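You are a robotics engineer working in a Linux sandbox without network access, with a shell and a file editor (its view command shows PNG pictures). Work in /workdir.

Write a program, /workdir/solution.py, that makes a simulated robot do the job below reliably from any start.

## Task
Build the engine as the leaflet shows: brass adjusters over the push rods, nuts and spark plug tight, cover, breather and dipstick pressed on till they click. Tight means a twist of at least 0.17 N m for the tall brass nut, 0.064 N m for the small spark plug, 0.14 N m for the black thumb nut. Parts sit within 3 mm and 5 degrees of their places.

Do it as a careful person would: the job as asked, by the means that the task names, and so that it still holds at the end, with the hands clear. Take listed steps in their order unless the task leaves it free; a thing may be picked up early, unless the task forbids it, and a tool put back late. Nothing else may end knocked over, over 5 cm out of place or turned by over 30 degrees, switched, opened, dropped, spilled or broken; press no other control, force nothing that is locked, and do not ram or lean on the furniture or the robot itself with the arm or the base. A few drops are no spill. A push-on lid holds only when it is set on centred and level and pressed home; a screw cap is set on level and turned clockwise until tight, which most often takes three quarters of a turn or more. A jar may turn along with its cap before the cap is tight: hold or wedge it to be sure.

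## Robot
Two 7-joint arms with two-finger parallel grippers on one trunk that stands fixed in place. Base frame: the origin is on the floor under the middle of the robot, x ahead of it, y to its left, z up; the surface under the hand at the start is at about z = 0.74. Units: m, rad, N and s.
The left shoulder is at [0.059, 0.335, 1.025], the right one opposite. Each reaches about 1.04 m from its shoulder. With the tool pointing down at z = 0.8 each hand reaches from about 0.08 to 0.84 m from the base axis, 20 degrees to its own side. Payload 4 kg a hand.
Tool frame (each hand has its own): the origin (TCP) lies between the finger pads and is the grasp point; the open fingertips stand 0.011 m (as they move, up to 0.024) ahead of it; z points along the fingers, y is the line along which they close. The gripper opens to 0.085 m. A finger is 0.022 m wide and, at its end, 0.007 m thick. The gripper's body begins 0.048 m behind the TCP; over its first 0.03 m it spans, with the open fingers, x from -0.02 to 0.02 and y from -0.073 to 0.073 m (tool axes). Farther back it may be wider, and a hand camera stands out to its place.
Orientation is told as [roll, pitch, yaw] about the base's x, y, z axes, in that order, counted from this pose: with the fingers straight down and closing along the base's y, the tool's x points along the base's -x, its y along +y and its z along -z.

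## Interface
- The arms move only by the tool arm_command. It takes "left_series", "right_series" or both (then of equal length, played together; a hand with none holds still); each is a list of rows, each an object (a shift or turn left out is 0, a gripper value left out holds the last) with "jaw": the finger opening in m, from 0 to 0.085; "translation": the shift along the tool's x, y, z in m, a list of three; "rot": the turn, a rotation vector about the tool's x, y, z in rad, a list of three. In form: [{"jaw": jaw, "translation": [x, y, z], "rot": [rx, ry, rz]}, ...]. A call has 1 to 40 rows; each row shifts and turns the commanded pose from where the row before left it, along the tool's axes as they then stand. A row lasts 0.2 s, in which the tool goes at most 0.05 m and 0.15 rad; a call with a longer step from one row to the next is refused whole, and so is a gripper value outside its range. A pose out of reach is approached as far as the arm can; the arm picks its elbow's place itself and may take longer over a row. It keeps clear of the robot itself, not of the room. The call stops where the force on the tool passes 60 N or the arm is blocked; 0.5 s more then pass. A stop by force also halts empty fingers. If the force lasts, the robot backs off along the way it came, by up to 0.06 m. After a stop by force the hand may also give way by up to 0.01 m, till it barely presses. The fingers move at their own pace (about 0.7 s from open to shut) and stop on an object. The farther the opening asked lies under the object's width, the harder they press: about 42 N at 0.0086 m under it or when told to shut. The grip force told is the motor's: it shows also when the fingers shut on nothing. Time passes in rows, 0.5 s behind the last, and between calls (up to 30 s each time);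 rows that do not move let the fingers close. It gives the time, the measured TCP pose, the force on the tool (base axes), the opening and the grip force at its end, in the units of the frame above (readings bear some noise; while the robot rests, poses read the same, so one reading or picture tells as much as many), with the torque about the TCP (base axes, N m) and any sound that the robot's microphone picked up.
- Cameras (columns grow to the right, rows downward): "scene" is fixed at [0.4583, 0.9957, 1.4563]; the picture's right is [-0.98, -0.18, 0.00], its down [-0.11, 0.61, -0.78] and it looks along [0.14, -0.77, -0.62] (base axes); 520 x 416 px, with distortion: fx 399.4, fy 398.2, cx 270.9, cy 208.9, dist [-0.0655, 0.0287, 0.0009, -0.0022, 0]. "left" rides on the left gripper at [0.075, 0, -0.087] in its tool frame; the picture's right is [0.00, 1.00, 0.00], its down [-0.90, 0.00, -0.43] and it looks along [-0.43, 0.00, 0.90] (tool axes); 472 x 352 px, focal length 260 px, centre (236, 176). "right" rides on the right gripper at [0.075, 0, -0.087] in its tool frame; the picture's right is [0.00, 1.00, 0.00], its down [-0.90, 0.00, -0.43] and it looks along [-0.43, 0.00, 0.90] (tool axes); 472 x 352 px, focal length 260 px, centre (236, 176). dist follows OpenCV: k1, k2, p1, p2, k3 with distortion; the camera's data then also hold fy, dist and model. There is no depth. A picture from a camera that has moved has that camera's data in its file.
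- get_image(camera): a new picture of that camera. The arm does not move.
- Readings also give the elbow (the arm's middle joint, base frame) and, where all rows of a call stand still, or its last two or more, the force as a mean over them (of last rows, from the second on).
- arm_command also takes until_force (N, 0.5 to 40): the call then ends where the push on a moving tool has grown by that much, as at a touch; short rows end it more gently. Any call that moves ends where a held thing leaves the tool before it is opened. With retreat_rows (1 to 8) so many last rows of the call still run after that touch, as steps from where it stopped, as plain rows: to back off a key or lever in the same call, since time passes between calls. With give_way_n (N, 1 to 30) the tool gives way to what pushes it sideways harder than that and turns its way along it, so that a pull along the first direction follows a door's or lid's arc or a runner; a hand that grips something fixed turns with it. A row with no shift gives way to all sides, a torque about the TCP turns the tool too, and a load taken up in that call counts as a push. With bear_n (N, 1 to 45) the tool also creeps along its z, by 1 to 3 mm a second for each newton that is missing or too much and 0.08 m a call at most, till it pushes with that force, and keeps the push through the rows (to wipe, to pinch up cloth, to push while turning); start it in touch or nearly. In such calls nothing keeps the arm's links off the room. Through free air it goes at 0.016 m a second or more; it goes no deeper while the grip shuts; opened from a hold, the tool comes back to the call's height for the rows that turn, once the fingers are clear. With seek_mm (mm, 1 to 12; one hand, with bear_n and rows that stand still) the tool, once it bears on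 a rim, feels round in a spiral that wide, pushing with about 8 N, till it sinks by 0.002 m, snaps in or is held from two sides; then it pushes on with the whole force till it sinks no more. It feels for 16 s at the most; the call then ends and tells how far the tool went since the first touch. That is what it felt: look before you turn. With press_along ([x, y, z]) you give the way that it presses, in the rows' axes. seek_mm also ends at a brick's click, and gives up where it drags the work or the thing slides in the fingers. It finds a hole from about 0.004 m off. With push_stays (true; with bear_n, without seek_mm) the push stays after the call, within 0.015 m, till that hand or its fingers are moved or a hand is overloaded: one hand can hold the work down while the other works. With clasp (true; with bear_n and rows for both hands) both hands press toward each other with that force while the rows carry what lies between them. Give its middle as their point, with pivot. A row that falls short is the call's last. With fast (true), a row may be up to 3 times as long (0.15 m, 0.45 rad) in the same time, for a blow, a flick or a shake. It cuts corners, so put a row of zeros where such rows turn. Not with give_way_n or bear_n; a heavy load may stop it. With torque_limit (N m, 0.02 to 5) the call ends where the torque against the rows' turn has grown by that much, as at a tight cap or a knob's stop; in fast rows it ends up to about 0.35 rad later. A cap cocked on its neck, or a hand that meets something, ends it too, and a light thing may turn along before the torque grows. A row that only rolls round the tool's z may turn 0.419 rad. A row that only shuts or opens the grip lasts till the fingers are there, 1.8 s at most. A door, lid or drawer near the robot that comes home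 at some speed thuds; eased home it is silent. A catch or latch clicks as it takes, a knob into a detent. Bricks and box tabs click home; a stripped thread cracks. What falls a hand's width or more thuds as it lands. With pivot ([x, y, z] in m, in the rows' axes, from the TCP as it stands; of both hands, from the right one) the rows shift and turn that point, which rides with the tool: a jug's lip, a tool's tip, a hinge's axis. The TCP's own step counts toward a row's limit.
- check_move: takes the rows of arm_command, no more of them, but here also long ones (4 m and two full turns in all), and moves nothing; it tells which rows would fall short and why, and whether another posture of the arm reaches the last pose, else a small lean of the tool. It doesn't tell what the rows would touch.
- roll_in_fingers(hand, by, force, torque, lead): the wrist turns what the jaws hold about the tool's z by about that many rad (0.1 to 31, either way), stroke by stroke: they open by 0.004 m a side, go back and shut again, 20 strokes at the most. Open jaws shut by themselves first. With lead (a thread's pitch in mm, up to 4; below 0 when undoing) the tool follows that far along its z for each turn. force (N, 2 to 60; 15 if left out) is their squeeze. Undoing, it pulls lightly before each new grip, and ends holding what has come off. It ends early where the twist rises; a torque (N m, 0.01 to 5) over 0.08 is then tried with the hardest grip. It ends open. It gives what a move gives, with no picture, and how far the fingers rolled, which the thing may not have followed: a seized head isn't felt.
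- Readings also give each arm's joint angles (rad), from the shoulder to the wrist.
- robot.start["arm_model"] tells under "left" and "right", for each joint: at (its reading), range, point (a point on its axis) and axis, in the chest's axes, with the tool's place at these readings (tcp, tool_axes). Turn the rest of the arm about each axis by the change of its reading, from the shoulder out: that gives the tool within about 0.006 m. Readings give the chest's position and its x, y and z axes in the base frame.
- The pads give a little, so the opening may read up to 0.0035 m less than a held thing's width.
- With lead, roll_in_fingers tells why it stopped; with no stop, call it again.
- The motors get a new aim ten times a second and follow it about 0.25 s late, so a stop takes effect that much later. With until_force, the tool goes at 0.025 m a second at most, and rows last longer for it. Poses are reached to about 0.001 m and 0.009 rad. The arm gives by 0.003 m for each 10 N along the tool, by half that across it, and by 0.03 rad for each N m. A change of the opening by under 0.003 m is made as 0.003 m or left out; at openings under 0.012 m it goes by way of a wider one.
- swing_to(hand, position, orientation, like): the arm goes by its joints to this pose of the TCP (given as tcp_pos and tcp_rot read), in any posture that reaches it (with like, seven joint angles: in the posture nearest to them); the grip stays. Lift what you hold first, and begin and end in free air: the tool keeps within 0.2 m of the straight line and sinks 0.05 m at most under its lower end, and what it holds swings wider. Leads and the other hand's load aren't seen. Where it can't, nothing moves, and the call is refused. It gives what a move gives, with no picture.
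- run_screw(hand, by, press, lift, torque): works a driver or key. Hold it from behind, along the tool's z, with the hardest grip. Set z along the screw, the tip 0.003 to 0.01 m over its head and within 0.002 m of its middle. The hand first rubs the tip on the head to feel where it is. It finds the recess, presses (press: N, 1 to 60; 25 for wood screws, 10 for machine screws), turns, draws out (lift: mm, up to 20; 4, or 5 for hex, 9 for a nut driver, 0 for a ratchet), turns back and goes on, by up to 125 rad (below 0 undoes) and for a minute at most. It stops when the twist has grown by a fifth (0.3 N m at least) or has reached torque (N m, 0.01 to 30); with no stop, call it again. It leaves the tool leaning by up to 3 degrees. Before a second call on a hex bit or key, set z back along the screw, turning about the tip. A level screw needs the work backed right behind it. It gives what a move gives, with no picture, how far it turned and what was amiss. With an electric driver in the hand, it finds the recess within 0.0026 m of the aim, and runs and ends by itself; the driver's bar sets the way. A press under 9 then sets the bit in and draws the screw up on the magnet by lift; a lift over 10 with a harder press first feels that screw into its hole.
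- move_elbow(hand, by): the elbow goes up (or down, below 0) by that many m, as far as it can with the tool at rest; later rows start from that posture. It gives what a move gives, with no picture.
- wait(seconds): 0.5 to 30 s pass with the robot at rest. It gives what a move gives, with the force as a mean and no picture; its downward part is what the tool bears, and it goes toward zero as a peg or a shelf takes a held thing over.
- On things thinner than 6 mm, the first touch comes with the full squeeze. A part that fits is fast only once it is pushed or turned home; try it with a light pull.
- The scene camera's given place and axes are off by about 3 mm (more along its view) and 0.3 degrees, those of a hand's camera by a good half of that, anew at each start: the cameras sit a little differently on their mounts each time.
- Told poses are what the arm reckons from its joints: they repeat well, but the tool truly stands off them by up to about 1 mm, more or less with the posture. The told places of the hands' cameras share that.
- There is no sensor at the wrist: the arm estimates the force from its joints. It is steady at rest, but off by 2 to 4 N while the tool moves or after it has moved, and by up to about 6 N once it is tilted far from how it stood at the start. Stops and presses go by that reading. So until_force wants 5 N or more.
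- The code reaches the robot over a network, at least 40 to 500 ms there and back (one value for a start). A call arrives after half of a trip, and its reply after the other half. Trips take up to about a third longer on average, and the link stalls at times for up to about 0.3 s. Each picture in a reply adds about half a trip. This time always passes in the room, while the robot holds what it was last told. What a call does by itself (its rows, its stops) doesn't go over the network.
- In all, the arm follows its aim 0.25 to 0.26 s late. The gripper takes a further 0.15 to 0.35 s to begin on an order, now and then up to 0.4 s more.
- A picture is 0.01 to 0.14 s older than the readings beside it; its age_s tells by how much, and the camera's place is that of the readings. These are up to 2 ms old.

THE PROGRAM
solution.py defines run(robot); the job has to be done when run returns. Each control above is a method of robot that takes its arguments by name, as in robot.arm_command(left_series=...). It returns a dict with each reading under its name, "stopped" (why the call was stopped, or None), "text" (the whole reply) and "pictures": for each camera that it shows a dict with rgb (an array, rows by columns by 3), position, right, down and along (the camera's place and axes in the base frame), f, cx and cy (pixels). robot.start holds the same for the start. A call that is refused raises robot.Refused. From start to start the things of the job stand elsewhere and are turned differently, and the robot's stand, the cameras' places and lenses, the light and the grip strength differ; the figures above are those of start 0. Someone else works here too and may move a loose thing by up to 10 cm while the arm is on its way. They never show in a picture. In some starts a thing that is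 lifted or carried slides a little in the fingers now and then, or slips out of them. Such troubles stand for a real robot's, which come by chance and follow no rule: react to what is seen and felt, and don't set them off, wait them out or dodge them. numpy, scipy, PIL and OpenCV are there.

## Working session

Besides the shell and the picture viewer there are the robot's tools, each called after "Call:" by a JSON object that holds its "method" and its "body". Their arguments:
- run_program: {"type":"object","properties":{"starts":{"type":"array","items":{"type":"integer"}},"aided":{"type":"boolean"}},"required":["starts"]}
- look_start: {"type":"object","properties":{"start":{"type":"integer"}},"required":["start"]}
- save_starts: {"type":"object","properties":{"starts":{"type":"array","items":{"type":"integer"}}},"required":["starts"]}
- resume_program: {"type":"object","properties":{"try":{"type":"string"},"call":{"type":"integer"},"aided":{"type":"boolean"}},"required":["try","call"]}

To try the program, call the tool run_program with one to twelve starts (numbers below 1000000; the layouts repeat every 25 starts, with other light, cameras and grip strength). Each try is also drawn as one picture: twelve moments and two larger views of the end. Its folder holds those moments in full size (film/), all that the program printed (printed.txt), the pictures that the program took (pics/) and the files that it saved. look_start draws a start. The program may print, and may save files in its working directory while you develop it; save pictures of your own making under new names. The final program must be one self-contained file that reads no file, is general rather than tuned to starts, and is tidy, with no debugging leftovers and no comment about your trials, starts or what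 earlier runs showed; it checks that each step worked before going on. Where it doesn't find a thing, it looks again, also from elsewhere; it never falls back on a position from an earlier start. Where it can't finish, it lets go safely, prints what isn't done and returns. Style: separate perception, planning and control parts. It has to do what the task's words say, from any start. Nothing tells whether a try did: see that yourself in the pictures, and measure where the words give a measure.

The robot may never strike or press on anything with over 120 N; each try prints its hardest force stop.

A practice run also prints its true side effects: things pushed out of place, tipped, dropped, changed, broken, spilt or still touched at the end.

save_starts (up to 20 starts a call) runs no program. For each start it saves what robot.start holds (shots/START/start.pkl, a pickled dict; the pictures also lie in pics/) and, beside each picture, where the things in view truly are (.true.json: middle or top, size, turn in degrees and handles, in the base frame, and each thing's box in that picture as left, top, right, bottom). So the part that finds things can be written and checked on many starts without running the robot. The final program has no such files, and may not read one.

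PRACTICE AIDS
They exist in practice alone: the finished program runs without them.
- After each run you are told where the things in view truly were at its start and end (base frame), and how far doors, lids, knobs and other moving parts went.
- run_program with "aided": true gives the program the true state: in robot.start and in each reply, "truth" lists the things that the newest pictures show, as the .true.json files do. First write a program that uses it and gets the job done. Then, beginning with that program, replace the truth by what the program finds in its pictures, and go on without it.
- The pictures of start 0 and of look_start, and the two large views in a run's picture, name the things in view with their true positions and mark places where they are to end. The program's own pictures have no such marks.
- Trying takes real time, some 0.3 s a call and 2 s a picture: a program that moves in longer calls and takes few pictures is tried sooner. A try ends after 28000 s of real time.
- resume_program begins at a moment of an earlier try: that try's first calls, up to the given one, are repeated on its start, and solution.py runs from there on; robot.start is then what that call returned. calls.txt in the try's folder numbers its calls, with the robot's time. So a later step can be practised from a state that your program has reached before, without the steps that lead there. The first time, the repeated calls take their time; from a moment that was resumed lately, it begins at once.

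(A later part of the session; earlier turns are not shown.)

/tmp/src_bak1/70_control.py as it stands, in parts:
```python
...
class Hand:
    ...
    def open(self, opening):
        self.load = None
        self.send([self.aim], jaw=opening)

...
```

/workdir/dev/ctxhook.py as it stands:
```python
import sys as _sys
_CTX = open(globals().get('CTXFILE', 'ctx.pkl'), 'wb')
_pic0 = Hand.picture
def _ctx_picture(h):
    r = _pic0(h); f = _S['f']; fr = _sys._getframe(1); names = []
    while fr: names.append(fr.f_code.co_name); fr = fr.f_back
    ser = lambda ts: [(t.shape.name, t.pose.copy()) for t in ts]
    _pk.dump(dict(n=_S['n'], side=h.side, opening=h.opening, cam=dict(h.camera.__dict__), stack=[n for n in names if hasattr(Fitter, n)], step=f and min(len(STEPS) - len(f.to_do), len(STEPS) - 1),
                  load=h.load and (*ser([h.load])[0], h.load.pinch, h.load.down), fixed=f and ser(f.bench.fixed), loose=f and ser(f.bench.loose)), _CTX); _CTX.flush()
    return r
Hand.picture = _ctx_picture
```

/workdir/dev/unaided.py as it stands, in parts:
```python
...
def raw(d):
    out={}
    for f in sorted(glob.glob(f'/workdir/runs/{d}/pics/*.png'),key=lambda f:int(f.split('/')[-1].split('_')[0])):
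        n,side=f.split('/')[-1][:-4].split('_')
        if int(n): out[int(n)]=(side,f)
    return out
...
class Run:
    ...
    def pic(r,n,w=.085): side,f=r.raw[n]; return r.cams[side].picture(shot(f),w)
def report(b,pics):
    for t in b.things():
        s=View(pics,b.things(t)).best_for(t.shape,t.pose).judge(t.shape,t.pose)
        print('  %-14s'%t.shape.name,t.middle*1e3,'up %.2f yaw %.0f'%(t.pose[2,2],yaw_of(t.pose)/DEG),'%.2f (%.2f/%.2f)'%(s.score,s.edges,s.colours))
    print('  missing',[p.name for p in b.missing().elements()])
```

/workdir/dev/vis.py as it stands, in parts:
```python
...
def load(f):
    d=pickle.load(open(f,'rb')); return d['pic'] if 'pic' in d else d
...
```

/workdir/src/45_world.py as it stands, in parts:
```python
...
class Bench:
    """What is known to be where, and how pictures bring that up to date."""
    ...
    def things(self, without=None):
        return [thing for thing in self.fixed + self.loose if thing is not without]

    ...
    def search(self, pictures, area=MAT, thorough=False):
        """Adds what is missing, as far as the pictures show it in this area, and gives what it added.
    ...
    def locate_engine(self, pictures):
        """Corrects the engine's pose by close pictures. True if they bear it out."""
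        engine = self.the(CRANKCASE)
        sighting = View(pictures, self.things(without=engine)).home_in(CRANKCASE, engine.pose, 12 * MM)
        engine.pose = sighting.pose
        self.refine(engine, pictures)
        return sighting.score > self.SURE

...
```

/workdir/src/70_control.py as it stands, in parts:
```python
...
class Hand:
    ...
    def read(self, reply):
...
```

View /tmp/s1.png

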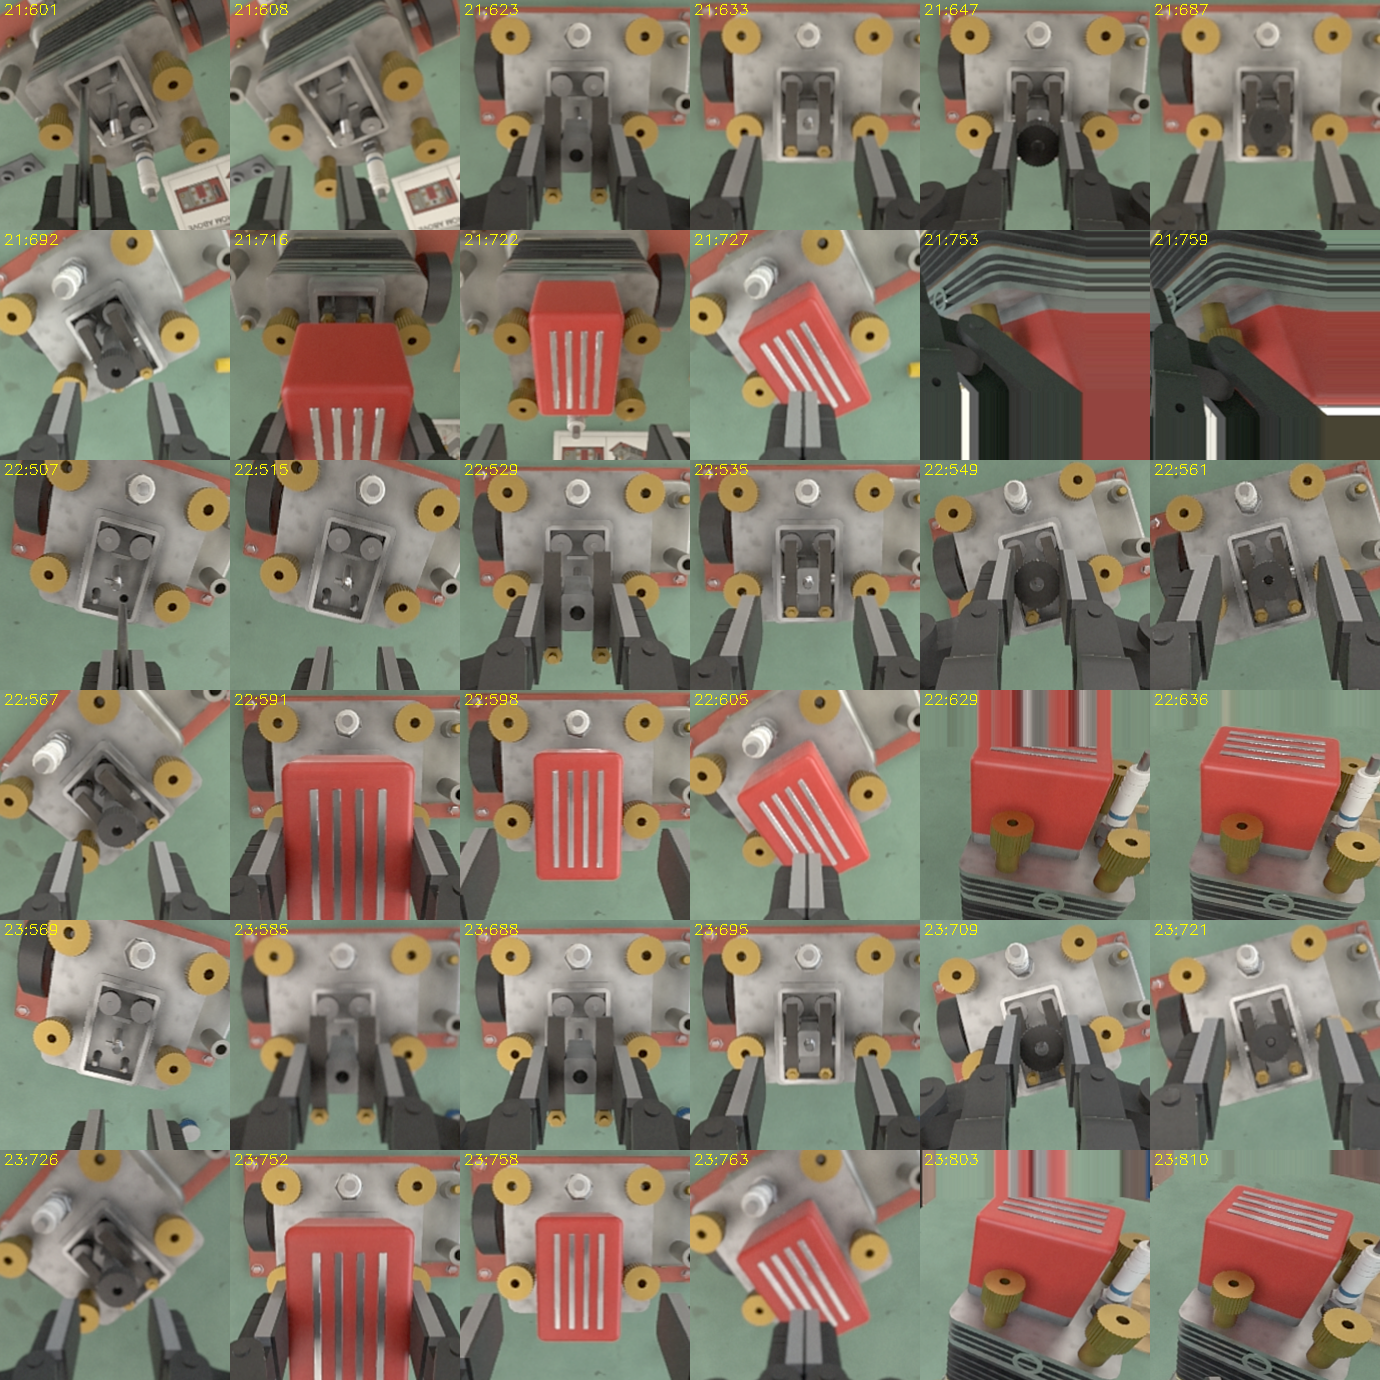

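View /tmp/s.png

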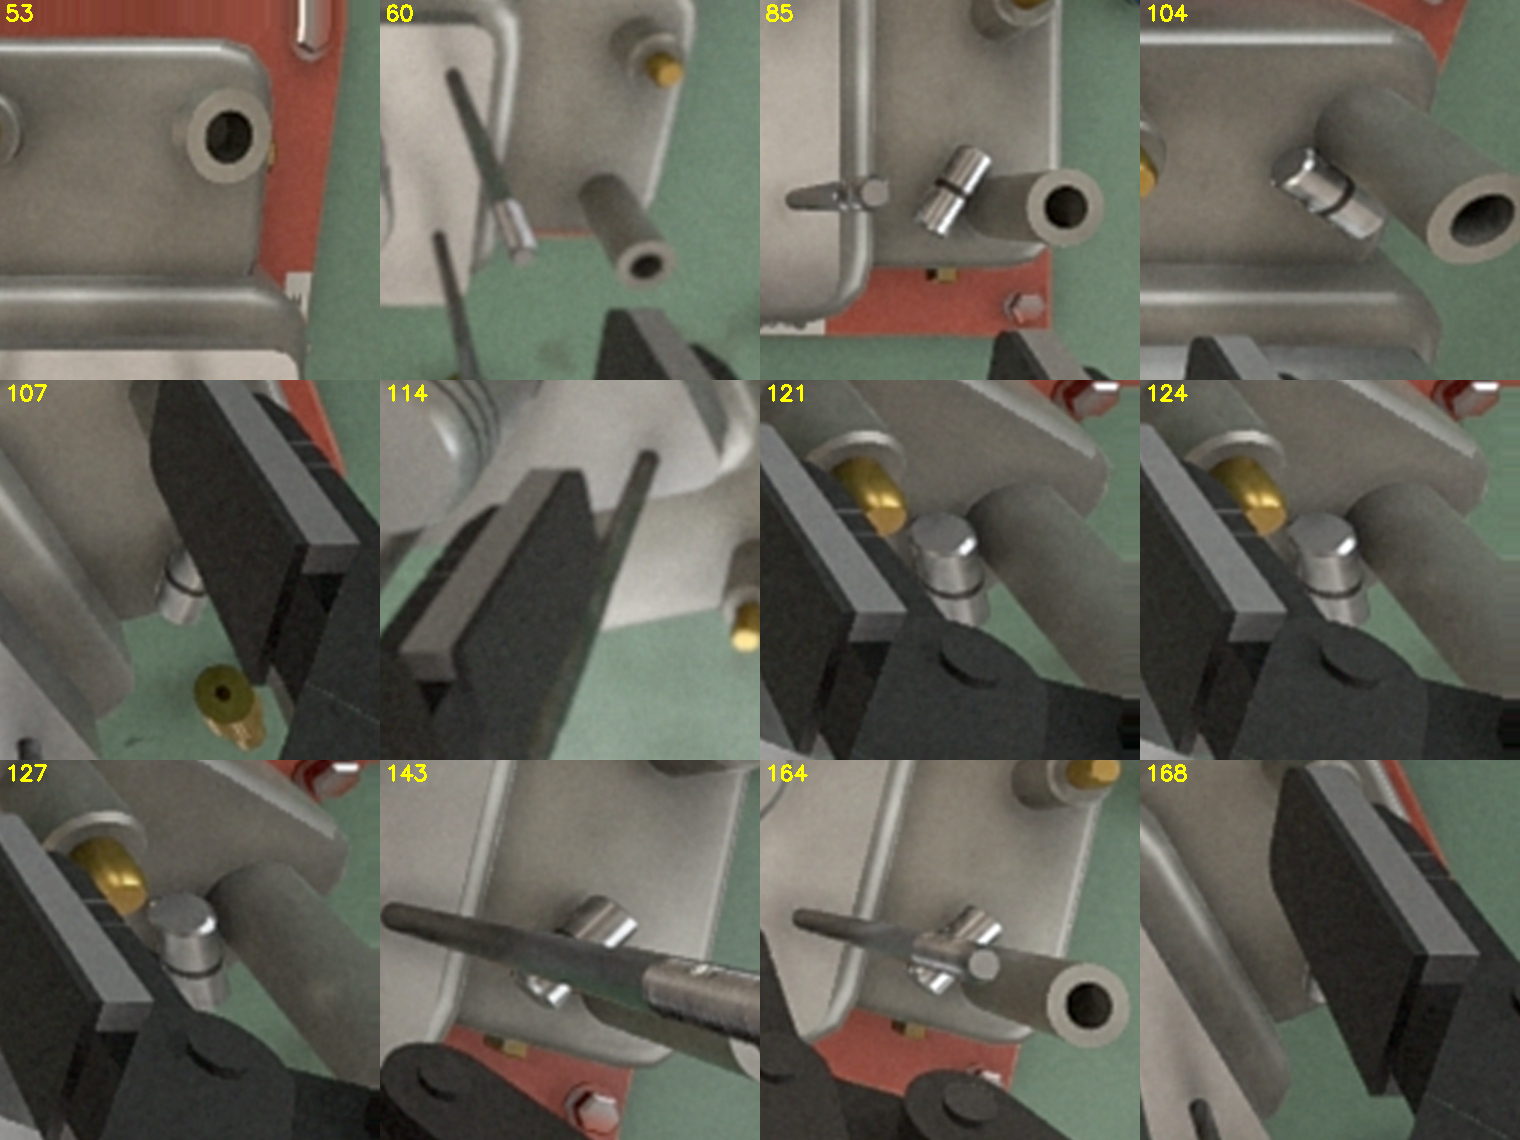

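```bash
cd /workdir; cat dev/hooks.py | cut -c1-220; for f in runs/0[345]*/log.txt; do grep -H -A12 "slipped out" $f | grep "slipped out\|reconsider ->\|look_for" | head -9 | cut -c6-170; done | head -70
```

```text
def _fit(f, step): _save(f); _S['f'] = f; return '===== %d %s' % (len(STEPS) - len(f.to_do), step.part.name)
_wrap(Fitter, 'fit', _fit)
_wrap(Fitter, 'get_acquainted', None, lambda r, b, f: '; '.join('%s %s' % (t.shape.name, _p(t.pose)) for t in f.bench.things()) + ' engine ' + _d(f.bench.the(CRANKCASE).pose) + ' missing ' + str([p.name for p in f.bench.
_wrap(Fitter, 'survey', lambda f: '')
_wrap(Fitter, 'take_stock', lambda f, pics, area, thorough=False: '%s h%.0f %s' % (area.middle * 1e3, 6 * thorough, [p.name for p in f.bench.missing()]))
_wrap(Bench, 'search', lambda b, *a, **k: set(b.things()), lambda r, old, b, *a, **k: '; '.join('%s %s tilt %.0f %s' % (t.shape.name, _p(t.pose), math.degrees(math.acos(np.clip(t.pose[2, 2], -1, 1))), _terr(t.shape, t.po
_wrap(Fitter, 'choose', None, lambda r, *a: _leg(r))
_wrap(Fitter, 'pick_up', lambda f, leg, *a: _leg(leg))
_wrap(Fitter, 'set_down', lambda f, leg, grip: _d(grip.resting))
_wrap(Fitter, 'insert', lambda *a: '')
_wrap(Fitter, 'carry'); _wrap(Fitter, 'look_for'); _wrap(Fitter, 'fasten'); _wrap(Fitter, '_fly')
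_wrap(Fitter, 'is_in_place', None, lambda r, *a: str(r))
_wrap(Fitter, 'screw_on', lambda *a: '')
_wrap(Fitter, 'press_on', lambda *a: '')
_wrap(Fitter, 'come_over', lambda f, h, tool, *a: h.side + _tool(tool))
_wrap(Hand, 'swing_home', lambda h: h.side)
_wrap(Bench, 'review', lambda b, t, *a, **k: t.pose.copy(), lambda r, old, b, t, pics, *a, **k: (not r or gap(old, t.pose)[0] > 2e-3 or _S['f'] and t.shape is _S['f'].to_do[0].part) and '%s %s moved %s %.0fdeg score %.2f
_wrap(Bench, 'refine', lambda b, t, *a: t.pose.copy(), lambda r, old, b, t, *a: '%s by %s %s' % (t.shape.name, (t.pose - old)[:3, 3] * 1e3, _terr(t.shape, t.pose)))
_wrap(Bench, 'drift', None, lambda r, _, b, host, *a: '%s %s %.2fdeg' % (host.name, (r @ b.the(host).pose - b.the(host).pose)[:3, 3] * 1e3, yaw_of(r) / DEG))
_wrap(Bench, 'sight_at', None, lambda r, _, b, part, places, *a: '%s %.2f (%.2f/%.2f) off %s %s' % (part.name, r.score, r.edges, r.colours, _d(inverse(min(places, key=lambda P: P[2, 3])) @ r.pose), _terr(part, r.pose)))
_wrap(globals(), 'sight_load', None, lambda r, _, pic, load: '%.2f/%.2f mid %s turn %s %s' % (r.edges, r.colours, (apply(r.pose, load.shape.middle) - load.middle) * 1e3, rotation_vector(r.pose @ inverse(load.pose)) / DEG
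_wrap(Hand, 'grasp', None, lambda r, _, h, part, hold, tool: 'w %.1f off %s' % (h.opening * 1e3, _d(inverse(tool) @ h.pose)))
_wrap(Hand, 'gauge', None, lambda r, _, h, mouth: 'rim off %.1f' % ((r - mouth)[2, 3] * 1e3))
_wrap(Hand, 'ease_in', lambda h, mouth, depth, push: 'mouth %s depth %.1f' % (_tool(mouth), depth * 1e3), lambda r, _, h, mouth, depth, push: '%s at %s rel bottom %.1f' % (r, (h.pose - mouth)[:2, 3] * 1e3, (h.height - mo
_wrap(Hand, '_feel_for_hole', lambda h, centre, *a: 'first %s' % ((h.pose - centre)[:3, 3] * 1e3))
_wrap(Hand, '_tap', None, lambda r, _, h, centre, spot, rim: '%s z-rim %.1f' % ((h.pose - centre)[:2, 3] * 1e3, (h.height - rim) * 1e3))
_wrap(Hand, 'screw', None, lambda r, _, h, *a: '%s %s' % (r, _p(h.pose)))
if globals().get('FAST'):
    _fa = Fitter.fasten
    def _fasten(f, step):
        if step.part is NUT or step.part is SPARK_PLUG and FAST == 1: f.bench.fixed.append(Thing(step.part, raised(f.bench.seat(step), step.travel)))
        else: _fa(f, step)
    Fitter.fasten = _fasten
if globals().get('DROPS'): exec(open('/workdir/dev/drops.py').read())
if not globals().get('REPLAY'): exec(open('/workdir/dev/ctxhook.py').read())
_wrap(Bench, 'reconsider', lambda b, t, pics: t.pose.copy(), lambda r, old, b, t, pics: '%s %s %s moved %s score %.2f %s' % (r, t.shape.name, _p(t.pose), (t.middle - apply(old, t.shape.middle)) * 1e3, View(pics, b.things
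if globals().get('X'): exec(open('/workdir/dev/%s.py' % X).read())
if 'STOP' in globals():
    _fit0 = Fitter.fit
    def _fit_stop(f, step):
        if len(STEPS) - len(f.to_do) >= STOP: f.to_do[:] = f.to_do[:1]; raise Trouble('practice stop')
        _fit0(f, step)
    Fitter.fit = _fit_stop
_wrap(Camera, 'calibrate', None, lambda r, _, c, *a: 'mount %s told %s' % (_d(inverse(CAMERA_MOUNT) @ c.mount), _d(inverse(CAMERA_MOUNT) @ c.told_mount)))
_wrap(Bench, 'locate_engine', lambda b, p: _d(b.the(CRANKCASE).pose), lambda r, _, b, p: '%s %.2f' % (r, View(p).judge(CRANKCASE, b.the(CRANKCASE).pose).score))
_b0 = Fitter.build
def _b1(f):
    try: _b0(f)
    except Trouble: raise
    except Exception: _log(_tb.format_exc()); raise
Fitter.build = _b1
035_start0/log.txt: 172   410   TROUBLE in insert Slipped the brass nut slipped out
035_start0/log.txt- 175   414   look_for brass nut[ 0.6 -0.1  0.9]
035_start0/log.txt: 211   500   TROUBLE in insert Slipped the brass nut slipped out
035_start0/log.txt- 214   504   look_for brass nut[ 0.6 -0.2  0.9]
037_start0/log.txt: 135   277     TROUBLE in _fly Trouble the barrel slipped out
037_start0/log.txt: 278   562     TROUBLE in _fly Trouble the brass nut slipped out
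038_start0/log.txt: 281   558     TROUBLE in _fly Trouble the brass nut slipped out
038_start0/log.txt: 636  1367    TROUBLE in pick_up Trouble the rocker cover slipped out
038_start111/log.txt: 123   238     TROUBLE in _fly Trouble the barrel slipped out
038_start111/log.txt: 252   486    TROUBLE in pick_up Trouble the brass nut slipped out
040_start102/log.txt:  63   161     TROUBLE in _fly Trouble the cam follower slipped out
040_start102/log.txt: 105   240     TROUBLE in _fly Trouble the base gasket slipped out
040_start102/log.txt: 119   264     TROUBLE in _fly Trouble the barrel slipped out
040_start104/log.txt:  59   133     TROUBLE in _fly Trouble the cam follower slipped out
040_start104/log.txt: 210   439     TROUBLE in _fly Trouble the thumb nut slipped out
040_start104/log.txt: 232   482     TROUBLE in _fly Trouble the base gasket slipped out
040_start104/log.txt: 278   583     TROUBLE in _fly Trouble the barrel slipped out
040_start104/log.txt: 296   616     TROUBLE in _fly Trouble the head gasket slipped out
040_start104/log.txt: 342   694     TROUBLE in _fly Trouble the cylinder head slipped out
040_start104/log.txt: 378   757     TROUBLE in _fly Trouble the brass nut slipped out
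040_start104/log.txt: 409   824     TROUBLE in _fly Trouble the brass nut slipped out
040_start104/log.txt: 643  1306     TROUBLE in _fly Trouble the spark plug slipped out
040_start107/log.txt:  63   158     TROUBLE in _fly Trouble the cam follower slipped out
040_start107/log.txt: 389   739     TROUBLE in _fly Trouble the base gasket slipped out
040_start107/log.txt: 406   769     TROUBLE in _fly Trouble the barrel slipped out
040_start109/log.txt:  63   144     TROUBLE in _fly Trouble the cam follower slipped out
040_start109/log.txt: 107   212     TROUBLE in _fly Trouble the base gasket slipped out
040_start109/log.txt: 314   573     TROUBLE in _fly Trouble the barrel slipped out
043_start127/log.txt:  61   149    TROUBLE in pick_up Trouble the cam follower slipped out
043_start127/log.txt-  73   170    reconsider -> True cam follower [817.0 -72.9 745.8] moved [ 5.  -6.3 -8.2] score 0.59 T[-0.3  0.3 -0.2] tilt 90/90
043_start127/log.txt: 168   348     TROUBLE in _fly Trouble the base gasket slipped out
043_start127/log.txt- 184   388    reconsider -> True base gasket [723.5 151.8 744.2] moved [ 0.   0.6 -7.3] score 0.91 T[1.  0.7 0.5] tilt 4/4
043_start127/log.txt: 255   542     TROUBLE in _fly Trouble the barrel slipped out
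043_start127/log.txt- 271   580    reconsider -> True barrel [658.6 260.2 746.7] moved [ 3.  -1.3  6.5] score 0.82 T[0.7 0.3 0.5] tilt 173/7
043_start127/log.txt: 308   656     TROUBLE in _fly Trouble the head gasket slipped out
043_start127/log.txt- 320   675    reconsider -> True head gasket [727.4 382.0 751.5] moved [-0.4  0.4 -0.2] score 0.83 T[-0.4  0.4 -0.5] tilt 7/7
043_start127/log.txt: 353   738     TROUBLE in _fly Trouble the cylinder head slipped out
043_start129/log.txt:  59   136     TROUBLE in _fly Trouble the cam follower slipped out
043_start129/log.txt-  76   170    reconsider -> True cam follower [557.9 93.8 746.0] moved [ 9.2 -6.5 -0.2] score 0.62 T[-99.1 145.8   6. ] tilt 0/0
043_start129/log.txt: 119   254     TROUBLE in _fly Trouble the thumb nut slipped out
043_start129/log.txt- 136   289    reconsider -> True thumb nut [449.2 89.3 740.0] moved [-0.4  0.5  0. ] score 0.74 T[ 0.2 -0.7  0. ] tilt 0/0
043_start129/log.txt: 289   639     TROUBLE in _fly Trouble the base gasket slipped out
043_start129/log.txt- 301   659    reconsider -> True base gasket [722.2 275.9 744.9] moved [-0.3  1.3 -7. ] score 0.91 T[ 0.3  0.2 -0.2] tilt 2/2
043_start129/log.txt: 371   802     TROUBLE in _fly Trouble the barrel slipped out
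043_start129/log.txt- 386   842    reconsider -> False barrel [527.1 151.9 740.0] moved [0. 0. 0.] score 0.00 T[ -51.   -37.8 -100. ] tilt 33/0
043_start132/log.txt:  63   145     TROUBLE in _fly Trouble the cam follower slipped out
043_start132/log.txt-  79   179    reconsider -> True cam follower [639.7 -5.5 751.8] moved [ 2.3 -4.6 -8.2] score 0.65 T[-0.2 -0.7 -0.2] tilt 90/90
043_start132/log.txt: 156   341     TROUBLE in _fly Trouble the rocker slipped out
043_start132/log.txt- 175   386    reconsider -> True rocker [379.0 59.7 740.0] moved [-0.2 -0.7  0. ] score 0.63 T[-0.5 -0.5  0.2] tilt 0/0
043_start132/log.txt: 190   420     TROUBLE in _fly Trouble the brass nut slipped out
043_start132/log.txt- 205   446    reconsider -> True brass nut [420.3 -120.8 750.9] moved [-1.7 -0.4  0.2] score 0.66 T[-0.7 -0.4 -0.1] tilt 90/90
043_start132/log.txt- 221   486    reconsider -> True cam follower [687.1 -165.3 747.9] moved [ -6.5 -30.7 -10.6] score 0.59 T[  48.9 -188.3   -5.1] tilt 90/94
043_start132/log.txt: 237   522     TROUBLE in _fly Trouble the spark plug slipped out
043_start132/log.txt- 251   547    reconsider -> True spark plug [476.6 -109.6 749.5] moved [-1.6 -1.2  0. ] score 0.59 T[ 0.3 -1.  -0.2] tilt 93/93
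043_start134/log.txt:  63   146     TROUBLE in _fly Trouble the cam follower slipped out
043_start134/log.txt-  77   168    reconsider -> False cam follower [648.7 166.7 746.0] moved [0. 0. 0.] score 0.00 T[-178.3   75.7   14. ] tilt 90/0
043_start134/log.txt-  89   189    reconsider -> True cam follower [633.8 23.3 755.8] moved [-5.1 10.7  9.8] score 0.41 T[-192.9  -67.4   23.8] tilt 90/2
043_start134/log.txt: 261   528    TROUBLE in pick_up Trouble the base gasket slipped out
043_start134/log.txt- 273   545    reconsider -> True base gasket [695.9 334.0 752.0] moved [0.2 0.3 0. ] score 0.91 T[-0.1 -0.1 -0.2] tilt 0/0
043_start134/log.txt: 335   667     TROUBLE in _fly Trouble the barrel slipped out
046_start0/log.txt:  63   150     TROUBLE in _fly Trouble the cam follower slipped out
046_start0/log.txt-  75   168    reconsider -> True cam follower [710.8 -42.0 745.8] moved [ 0.3 -5.2 -8.2] score 0.63 T[ 0.8 -0.3 -0.2] tilt 90/90
050_start0/log.txt: 345   682     TROUBLE in grasp Trouble the brass nut slipped out
050_start0/log.txt- 365   734    reconsider -> True brass nut [383.4 2.5 750.9] moved [-1.3  0.7  0.2] score 0.72 T[-0.5  0.2 -0.1] tilt 90/90
050_start111/log.txt: 110   212     TROUBLE in grasp Trouble the base gasket slipped out
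050_start111/log.txt- 124   236    reconsider -> True base gasket [709.1 430.4 752.0] moved [-0.4  0.2  0. ] score 0.89 T[ 0.1 -0.8 -0.2] tilt 0/0
050_start111/log.txt: 272   521     TROUBLE in grasp Trouble the brass nut slipped out
050_start111/log.txt- 286   541    reconsider -> True brass nut [616.0 -313.8 747.1] moved [0.2 0.2 0. ] score 0.69 T[0.1 0.7 0.7] tilt 76/76
050_start135/log.txt: 297   634     TROUBLE in _fly Trouble the brass nut slipped out
050_start135/log.txt- 316   674    reconsider -> True brass nut [441.2 112.8 747.1] moved [-0.5 -0.2  0. ] score 0.76 T[ 0.1 -0.5  0.7] tilt 78/76
```

```bash
cd /workdir; sed -n 44,125p runs/057_start20/calls.txt | awk '{printf "%s:%s:%s ", $1,$2,substr($4,1,5)}'; echo; ls runs/057_start20/pics | grep png | cut -d_ -f1 | sort -n | tr '\n' ' '; echo; cat src/20_shapes.py
```

```text
44:123.0:arm_c 45:123.3:get_i 46:123.8:check 47:127.7:arm_c 48:128.0:get_i 49:132.6:check 50:138.2:arm_c 51:138.6:check 52:143.3:arm_c 53:143.7:get_i 54:144.6:check 55:147.2:arm_c 56:147.5:get_i 57:148.9:arm_c 58:152.3:arm_c 59:153.9:arm_c 60:155.5:arm_c 61:157.7:arm_c 62:158.1:check 63:161.3:arm_c 64:161.6:check 65:164.6:arm_c 66:164.9:get_i 67:166.2:check 68:172.6:arm_c 69:172.9:check 70:178.5:arm_c 71:178.9:get_i 72:179.4:check 73:183.4:arm_c 74:183.8:get_i 75:184.3:check 76:188.1:arm_c 77:188.4:get_i 78:190.9:check 79:196.3:arm_c 80:196.6:check 81:202.6:arm_c 82:202.9:get_i 83:203.4:check 84:206.4:arm_c 85:206.7:get_i 86:207.2:check 87:213.6:arm_c 88:213.9:check 89:220.3:arm_c 90:220.6:get_i 91:224.6:arm_c 92:224.9:check 93:231.1:arm_c 94:231.4:check 95:237.7:arm_c 96:238.0:get_i 97:238.5:check 98:240.1:arm_c 99:240.4:get_i 100:240.9:check 101:242.5:arm_c 102:242.8:get_i 103:244.7:check 104:250.9:arm_c 105:251.2:get_i 106:252.0:check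 107:255.8:arm_c 108:256.1:get_i 109:257.6:arm_c 110:261.2:arm_c 111:262.8:arm_c 112:264.2:arm_c 113:266.4:arm_c 114:266.8:check 115:271.0:arm_c 116:271.3:get_i 117:272.7:arm_c 118:274.2:arm_c 119:276.8:arm_c 120:278.6:arm_c 121:279.8:arm_c 122:281.0:arm_c 123:281.9:arm_c 124:284.1:arm_c 125:285.6:arm_c 
000 000 000 007 011 016 019 027 031 034 038 041 045 053 060 063 070 073 085 091 095 098 104 107 114 121 124 127 131 134 143 164 168 172 175 181 186 190 193 196 201 205 208 211 214 217 221 224 227 230 235 250 253 256 260 265 268 271 274 280 283 286 289 292 295 301 304 307 310 316 319 322 325 328 331 337 340 343 346 349 364 367 377 380 383 386 389 393 396 399 402 405 408 412 415 420 423 426 429 432 435 439 444 447 450 453 468 471 476 482 485 488 491 494 497 500 503 518 521 524 527 530 534 537 540 545 548 552 555 558 561 567 570 573 576 581 585 588 591 594 598 603 606 609 612 616 


# =============================================================================
# Shapes: what the camera looks for and what the hand keeps clear of.
# =============================================================================

# Ranges of log(red / green), log(blue / green) and log(green), each less that of the mat.
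COLOURS = {"mat": ((-0.1, 0.11), (-0.12, 0.1), (-0.9, 0.6)),
           "metal": ((0.14, 0.36), (0.03, 0.28), (-1.5, 9)),
           "mirror": ((-0.1, 9), (-0.14, 0.3), (-1.5, 9)),
           "black": ((0.09, 0.42), (-0.05, 0.32), (-9, -0.4)),
           "slate": ((0.13, 0.31), (0.08, 0.3), (-0.7, -0.1)),
           "white": ((0.15, 0.36), (0, 0.24), (-0.3, 9)),
           "yellow": ((0.26, 0.63), (-9, -0.2), (-9, 9)),
           "olive": ((0, 0.63), (-9, -0.16), (-9, 9)),
           "wood": ((0.35, 0.58), (-0.4, -0.1), (-0.7, 0.3)),
           "copper": ((0.6, 1.0), (-0.65, -0.18), (-9, 9)),
           "red": ((0.6, 9), (-0.17, 0.35), (-9, 9)),
           "blue": ((-9, 0.1), (0.28, 9), (-9, 9))}
COLOUR_NUMBERS = {name: number for number, name in enumerate(COLOURS)}
# Steep faces of steel and brass mirror what is round them, and so take on these colours.
STEEP_COLOURS = np.array([COLOUR_NUMBERS[{"metal": "mirror", "yellow": "olive"}.get(name, name)] for name in COLOURS])


def rounded_outline(half, corner):
    """The corners, anticlockwise, of a rectangle with rounded corners; a circle at most."""
    angles = (np.arange(24) + 0.5) * math.pi / 12
    spokes = np.stack([np.cos(angles), np.sin(angles)], 1)
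    if corner == 0:
        return np.sign(spokes[::6]) * half
    return np.sign(spokes) * (np.array(half) - corner) + spokes * corner


def along_outline(outline, spacing):
    """Evenly spread points on a closed outline, with the direction that it runs there."""
    sides = np.roll(outline, -1, 0) - outline
    ends = np.cumsum(np.linalg.norm(sides, axis=1))
    count = max(10, round(ends[-1] / spacing))
    runs = (np.arange(count) + 0.5) * ends[-1] / count
    side = np.searchsorted(ends, runs)
    tangents = unit(sides[side])
    return np.roll(outline, -1, 0)[side] - tangents * (ends[side] - runs)[:, None], tangents


def lifted(flat, z=0.0):
    return np.column_stack([flat, np.broadcast_to(z, len(flat))])


class Solid:
    """A prism along its own z with a rounded rectangle as its section. Sizes are given in mm.

    edges names those that show well: t(op rim), b(ottom rim) and s(ides). With no height
    it is a hole or a mark on a face that looks up.
    """

    def __init__(self, xs, ys, zs, corner=0.0, colour=None, edges="tbs", frame=np.eye(4)):
        bounds = np.array([xs, ys, zs], float) * MM
        self.frame = frame @ shift(*bounds.mean(1))
        self.to_local = inverse(self.frame)
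        self.half = (bounds[:, 1] - bounds[:, 0]) / 2
        self.corner, self.colour, self.edges = corner * MM, colour, edges
        self.outline = rounded_outline(self.half[:2], self.corner)
        sides = unit(np.roll(self.outline, -1, 0) - self.outline)
        self.normals = np.vstack([np.cross(lifted(sides), UP), UP, -UP])
        self.offsets = np.r_[np.sum(self.normals[:-2, :2] * self.outline, 1), self.half[2], self.half[2]]
        self.corners = apply(self.frame, np.vstack([lifted(self.outline, z) for z in (self.half[2], -self.half[2])]))

    def distance(self, points):
        """How far the points lie outside; below 0 inside."""
        beyond = np.abs(apply(self.to_local, points)) - self.half
        flat = beyond[..., :2] + self.corner
        aside = (np.linalg.norm(np.maximum(flat, 0), axis=-1) + np.minimum(flat.max(-1), 0)
                 - self.corner)
        above = beyond[..., 2]
        return (np.hypot(np.maximum(aside, 0), np.maximum(above, 0))
                + np.minimum(np.maximum(aside, above), 0))

    def hides(self, points, eye):
        """Which of the points it hides from the eye."""
        inside = self.offsets - 0.25 * MM
        start = apply(self.to_local, points) @ self.normals.T - inside
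        end = apply(self.to_local, eye) @ self.normals.T - inside
        with np.errstate(divide="ignore", invalid="ignore"):
            crossing = start / (start - end)
        enters = np.where(start > 0, np.where(end < 0, crossing, 2.0), 0.0).max(1)
        leaves = np.where((start <= 0) & (end > 0), crossing, 1.0).min(1)
        return enters < leaves

    def edge_samples(self, spacing):
        """Rows of point, tangent and the normals of the two faces that meet there, and
        whether the edge is a crease, which shows inside the silhouette too."""
        rows = []
        points, tangents = along_outline(self.outline, spacing)
        outward = np.cross(lifted(tangents), UP)
        for name, side in (("t", 1), ("b", -1)):
            if name in self.edges:
                cap = np.tile(UP * side, (len(points), 1))
                rows.append([lifted(points, side * self.half[2]), lifted(tangents),
                             outward if self.half[2] else cap, cap, np.ones(len(points), bool)])
        if "s" in self.edges:
            count, walls = max(1, round(2 * self.half[2] / spacing)), self.normals[:-2]
            for z in ((np.arange(count) + 0.5) * 2 / count - 1) * self.half[2]:
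                rows.append([lifted(self.outline, z), np.tile(UP, (len(walls), 1)), walls,
                             np.roll(walls, 1, 0), np.zeros(len(walls), bool)])
        return [[apply(self.frame, row[0])] + [v @ self.frame[:3, :3].T for v in row[1:4]] + [row[4]]
                for row in rows]

    def face_samples(self, spacing, inset=0.0):
        """Points spread over the surface, at least inset from its edges, and their normals."""
        def spread(half):
            count = max(2, math.ceil(2 * (half - inset) / spacing) + 1)
            return np.linspace(-1, 1, count) * max(half - inset, 0)
        rim, tangents = along_outline(self.outline, spacing)
        points = [lifted(rim, z) for z in spread(self.half[2])] if self.half[2] > inset else []
        normals = [np.cross(lifted(tangents), UP)] * len(points)
        grid = np.array(list(itertools.product(spread(self.half[0]), spread(self.half[1]))))
        grid = grid[(grid @ self.normals[:-2, :2].T <= self.offsets[:-2] - inset + 1e-6).all(1)]
        grid = np.vstack([grid, [[0, 0]]])
        for side in (1, -1) if self.half[2] else (1,):
            points.append(lifted(grid, side * self.half[2]))
            normals.append(np.tile(UP * side, (len(grid), 1)))
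        return apply(self.frame, np.vstack(points)), np.vstack(normals) @ self.frame[:3, :3].T


def rod(diameter, zs, x=0.0, y=0.0, **looks):
    radius = diameter / 2
    return Solid((x - radius, x + radius), (y - radius, y + radius), zs, radius, **looks)


def hole(diameter, z, x=0.0, y=0.0, **looks):
    return rod(diameter, (z, z), x, y, edges="t", **looks)


class Shape:
    """Solids that make up one thing, with samples of its edges and faces."""

    def __init__(self, *solids, spacing=1.5):
        self.solids, self.spacing = solids, spacing * MM
        self.bodies = [solid for solid in solids if solid.half[2] > 0]
        self.hull = np.vstack([body.corners for body in self.bodies])
        self.middle = (self.hull.min(0) + self.hull.max(0)) / 2
        self.radius = np.linalg.norm(self.hull - self.middle, axis=1).max()

    @cached_property
    def edges(self):
        rows = [row for solid in self.solids for row in solid.edge_samples(self.spacing)]
        return [np.concatenate(column) for column in zip(*rows)]

    @cached_property
    def skin(self):
        return np.vstack([body.face_samples(2.5 * MM)[0] for body in self.bodies])

    @cached_property
    def patches(self):
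        """Points on the faces of known colour, with their normals and colours."""
        rows = []
        for solid in filter(lambda solid: solid.colour, self.solids):
            points, normals = solid.face_samples(1.5 * self.spacing, inset=0.8 * self.spacing)
            rows.append((points, normals, np.full(len(points), COLOUR_NUMBERS[solid.colour])))
        points, normals, colours = (np.concatenate(column) for column in zip(*rows))
        bare = self.distance(points + MM * normals) > 0.5 * MM
        for opening in filter(lambda solid: not solid.half[2] and not solid.colour, self.solids):
            bare &= opening.distance(points) > 0.5 * self.spacing
        return points[bare], normals[bare], colours[bare]

    def distance(self, points):
        return np.min([body.distance(points) for body in self.bodies], 0)

    def hides(self, points, eye):
        """Which of the points it hides from the eye."""
        hidden = np.zeros(len(points), bool)
        behind = np.flatnonzero(passes_near(points, eye, self.middle, self.radius))
        for body in self.bodies if len(behind) else ():
            near = behind[passes_near(points[behind], eye, body.frame[:3, 3], np.linalg.norm(body.half))]
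            if len(near):
                hidden[near] |= body.hides(points[near], eye)
        return hidden

    def visible_edges(self, eye):
        """The edge points that show from the eye, and their tangents."""
        points, tangents, first, second, crease = self.edges
        facing = [np.sum(normals * (eye - points), 1) > 0 for normals in (first, second)]
        shown = np.flatnonzero(np.where(crease, facing[0] | facing[1], facing[0] ^ facing[1]))
        shown = shown[~self.hides(points[shown], eye)]
        return points[shown], tangents[shown]

    def visible_patches(self, place, eye, most=60):
        """Some of its coloured points that face the eye when it is at this pose, and their colours."""
        points, normals, colours = self.patches
        eye = apply(inverse(place), eye)
        facing = some_of(np.flatnonzero(np.sum(normals * unit(eye - points), 1) > 0.4), 4 * most)
        shown = some_of(facing[~self.hides(points[facing], eye)], most)
        steep = normals[shown] @ place[2, :3] < 0.4
        return apply(place, points[shown]), np.where(steep, STEEP_COLOURS[colours[shown]], colours[shown])


def passes_near(points, eye, centre, radius):
    """Which of the lines from the eye to the points touch the sphere."""
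    rays = points - eye
    shares = np.clip(rays @ (centre - eye) / np.einsum("ij,ij->i", rays, rays), 0, 1)
    misses = rays * shares[:, None] - (centre - eye)
    return np.einsum("ij,ij->i", misses, misses) < radius ** 2


def some_of(items, most):
    """At most so many of the items, spread over them without falling into their rhythm."""
    if len(items) <= most:
        return items
    return items[(np.arange(most) * 0.618034 % 1 * len(items)).astype(int)]


@dataclass(eq=False)
class Thing:
    """A shape at a pose."""
    shape: Shape
    pose: np.ndarray

    def distance(self, points):
        return self.shape.distance(apply(inverse(self.pose), points))

    def hides(self, points, eye):
        to_local = inverse(self.pose)
        return self.shape.hides(apply(to_local, points), apply(to_local, eye))

    @property
    def middle(self):
        return apply(self.pose, self.shape.middle)

    @property
    def lowest(self):
        return apply(self.pose, self.shape.hull)[:, 2].min()

    def is_like(self, other):
        """Whether the other is of the same kind and in much the same place."""
        reach = 5 * MM + self.shape.radius / 2
        return other.shape is self.shape and math.dist(self.middle[:2], other.middle[:2]) < reach


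@dataclass(eq=False)
class Load(Thing):
    """A thing in the fingers, with the point that they pinch and the way that was down
    when they took it, all in the tool's frame."""
    pinch: np.ndarray
    down: np.ndarray
```

```bash
cd /workdir; export OMP_NUM_THREADS=1; cat > /tmp/t9.py <<'EOF'
exec(open('/workdir/dev/unaided.py').read())
r=Run('057_start20')
pics=[r.pic(n) for n in r.ns[:10]]
b=Bench(); b.search(pics,thorough=True); b.locate_engine([r.pic(n) for n in r.ns[10:13]]); report(b,pics)
pickle.dump([(t.shape.name,t.pose) for t in b.things()],open('/workdir/dev/bench20.pkl','wb'))
EOF
python3 /tmp/t9.py > /tmp/t9.txt 2>&1 &
cat > /tmp/t10.py <<'EOF'
exec(open('/workdir/dev/unaided.py').read())
r=Run('057_start20')
rays=[]
for n in r.ns:
    d=json.load(open(r.raw[n][1][:-3]+'json')); rays.append((n,np.array(d['position']),np.array(d['along'])))
for k in range(10,len(rays)-2):
    A=sum(np.eye(3)-np.outer(a,a) for _,e,a in rays[k:k+3]); B=sum((np.eye(3)-np.outer(a,a))@e for _,e,a in rays[k:k+3])
    x=np.linalg.lstsq(A,B,rcond=None)[0]; res=max(np.linalg.norm(np.cross(x-e,a)) for _,e,a in rays[k:k+3])
    if res<.004 and .72<x[2]<.9: print([n for n,_,_ in rays[k:k+3]],(x*1e3).round())
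EOF
python3 /tmp/t10.py; wait; cat /tmp/t9.txt
```

```text
[53, 60, 63] [569.  51. 842.]
[91, 95, 98] [674. 152. 757.]
[104, 107, 114] [649. -12. 755.]
[121, 124, 127] [708. -96. 899.]
[168, 172, 175] [662.   2. 744.]
[172, 175, 181] [662.   2. 742.]
[221, 224, 227] [385. 513. 747.]
[250, 253, 256] [410. 513. 746.]
[253, 256, 260] [411. 514. 743.]
[337, 340, 343] [ 716. -240.  757.]
[383, 386, 389] [ 628. -101.  744.]
[393, 396, 399] [ 607. -114.  745.]
[439, 444, 447] [361. 120. 747.]
[468, 471, 476] [364. 107. 745.]
[482, 485, 488] [262. 246. 745.]
[491, 494, 497] [254. 231. 745.]
[518, 521, 524] [273. 228. 744.]
[521, 524, 527] [273. 230. 740.]
[603, 606, 609] [ 691. -254.  757.]
[606, 609, 612] [ 693. -256.  757.]
  crankcase      [566.2  41.1 828.5] up 1.00 yaw 0 0.75 (0.61/0.91)
  leaflet        [880.2 215.9 872.1] up 1.00 yaw 1 0.83 (0.78/0.88)
  rack           [ 700.9 -270.1  765.5] up 1.00 yaw -0 0.62 (0.42/0.94)
  gasket rest    [700.2 346.  746. ] up 1.00 yaw -180 0.60 (0.42/0.87)
  base gasket    [699.9 282.9 752.8] up 1.00 yaw 2 0.91 (0.83/1.00)
  head gasket    [699.4 418.8 752.8] up 1.00 yaw -3 0.84 (0.70/1.00)
  barrel         [474.5 250.7 768. ] up 1.00 yaw -170 0.83 (0.73/0.96)
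  cylinder head  [434.6 470.8 774.5] up 1.00 yaw 114 0.77 (0.60/1.00)
  rocker cover   [ 570.5 -396.9  762.5] up 1.00 yaw 69 0.88 (0.80/0.98)
  spark plug     [ 700.9 -249.1  780. ] up 1.00 yaw -0 0.67 (0.47/0.96)
  push rod       [ 700.7 -333.1  791. ] up 1.00 yaw -0 0.71 (0.50/0.99)
  push rod       [ 700.8 -291.1  791. ] up 1.00 yaw -0 0.68 (0.47/0.99)
  breather       [ 624.2 -130.6  754.6] up 1.00 yaw 0 0.75 (0.61/0.92)
  dipstick       [ 603.3 -307.3  749.6] up 0.00 yaw -22 0.71 (0.60/0.85)
  brass nut      [ 799.5 -346.8  750.9] up 0.00 yaw 55 0.65 (0.43/0.98)
  brass nut      [ 435.7 -291.5  750.9] up 0.00 yaw 135 0.63 (0.41/0.97)
  brass nut      [702.6  35.7 750.9] up 0.00 yaw 90 0.62 (0.41/0.95)
  brass nut      [387.8 -22.9 750.9] up 0.00 yaw 180 0.59 (0.39/0.89)
  rocker         [ 615.9 -493.9  756.2] up 1.00 yaw -16 0.61 (0.46/0.83)
  thumb nut      [ 435.3 -184.3  747. ] up 1.00 yaw 0 0.69 (0.55/0.85)
  cam follower   [662.3   4.2 754. ] up 1.00 yaw 0 0.70 (0.49/1.00)
  cam follower   [ 648.3 -257.   754. ] up 1.00 yaw 0 0.60 (0.36/1.00)
  missing []
```

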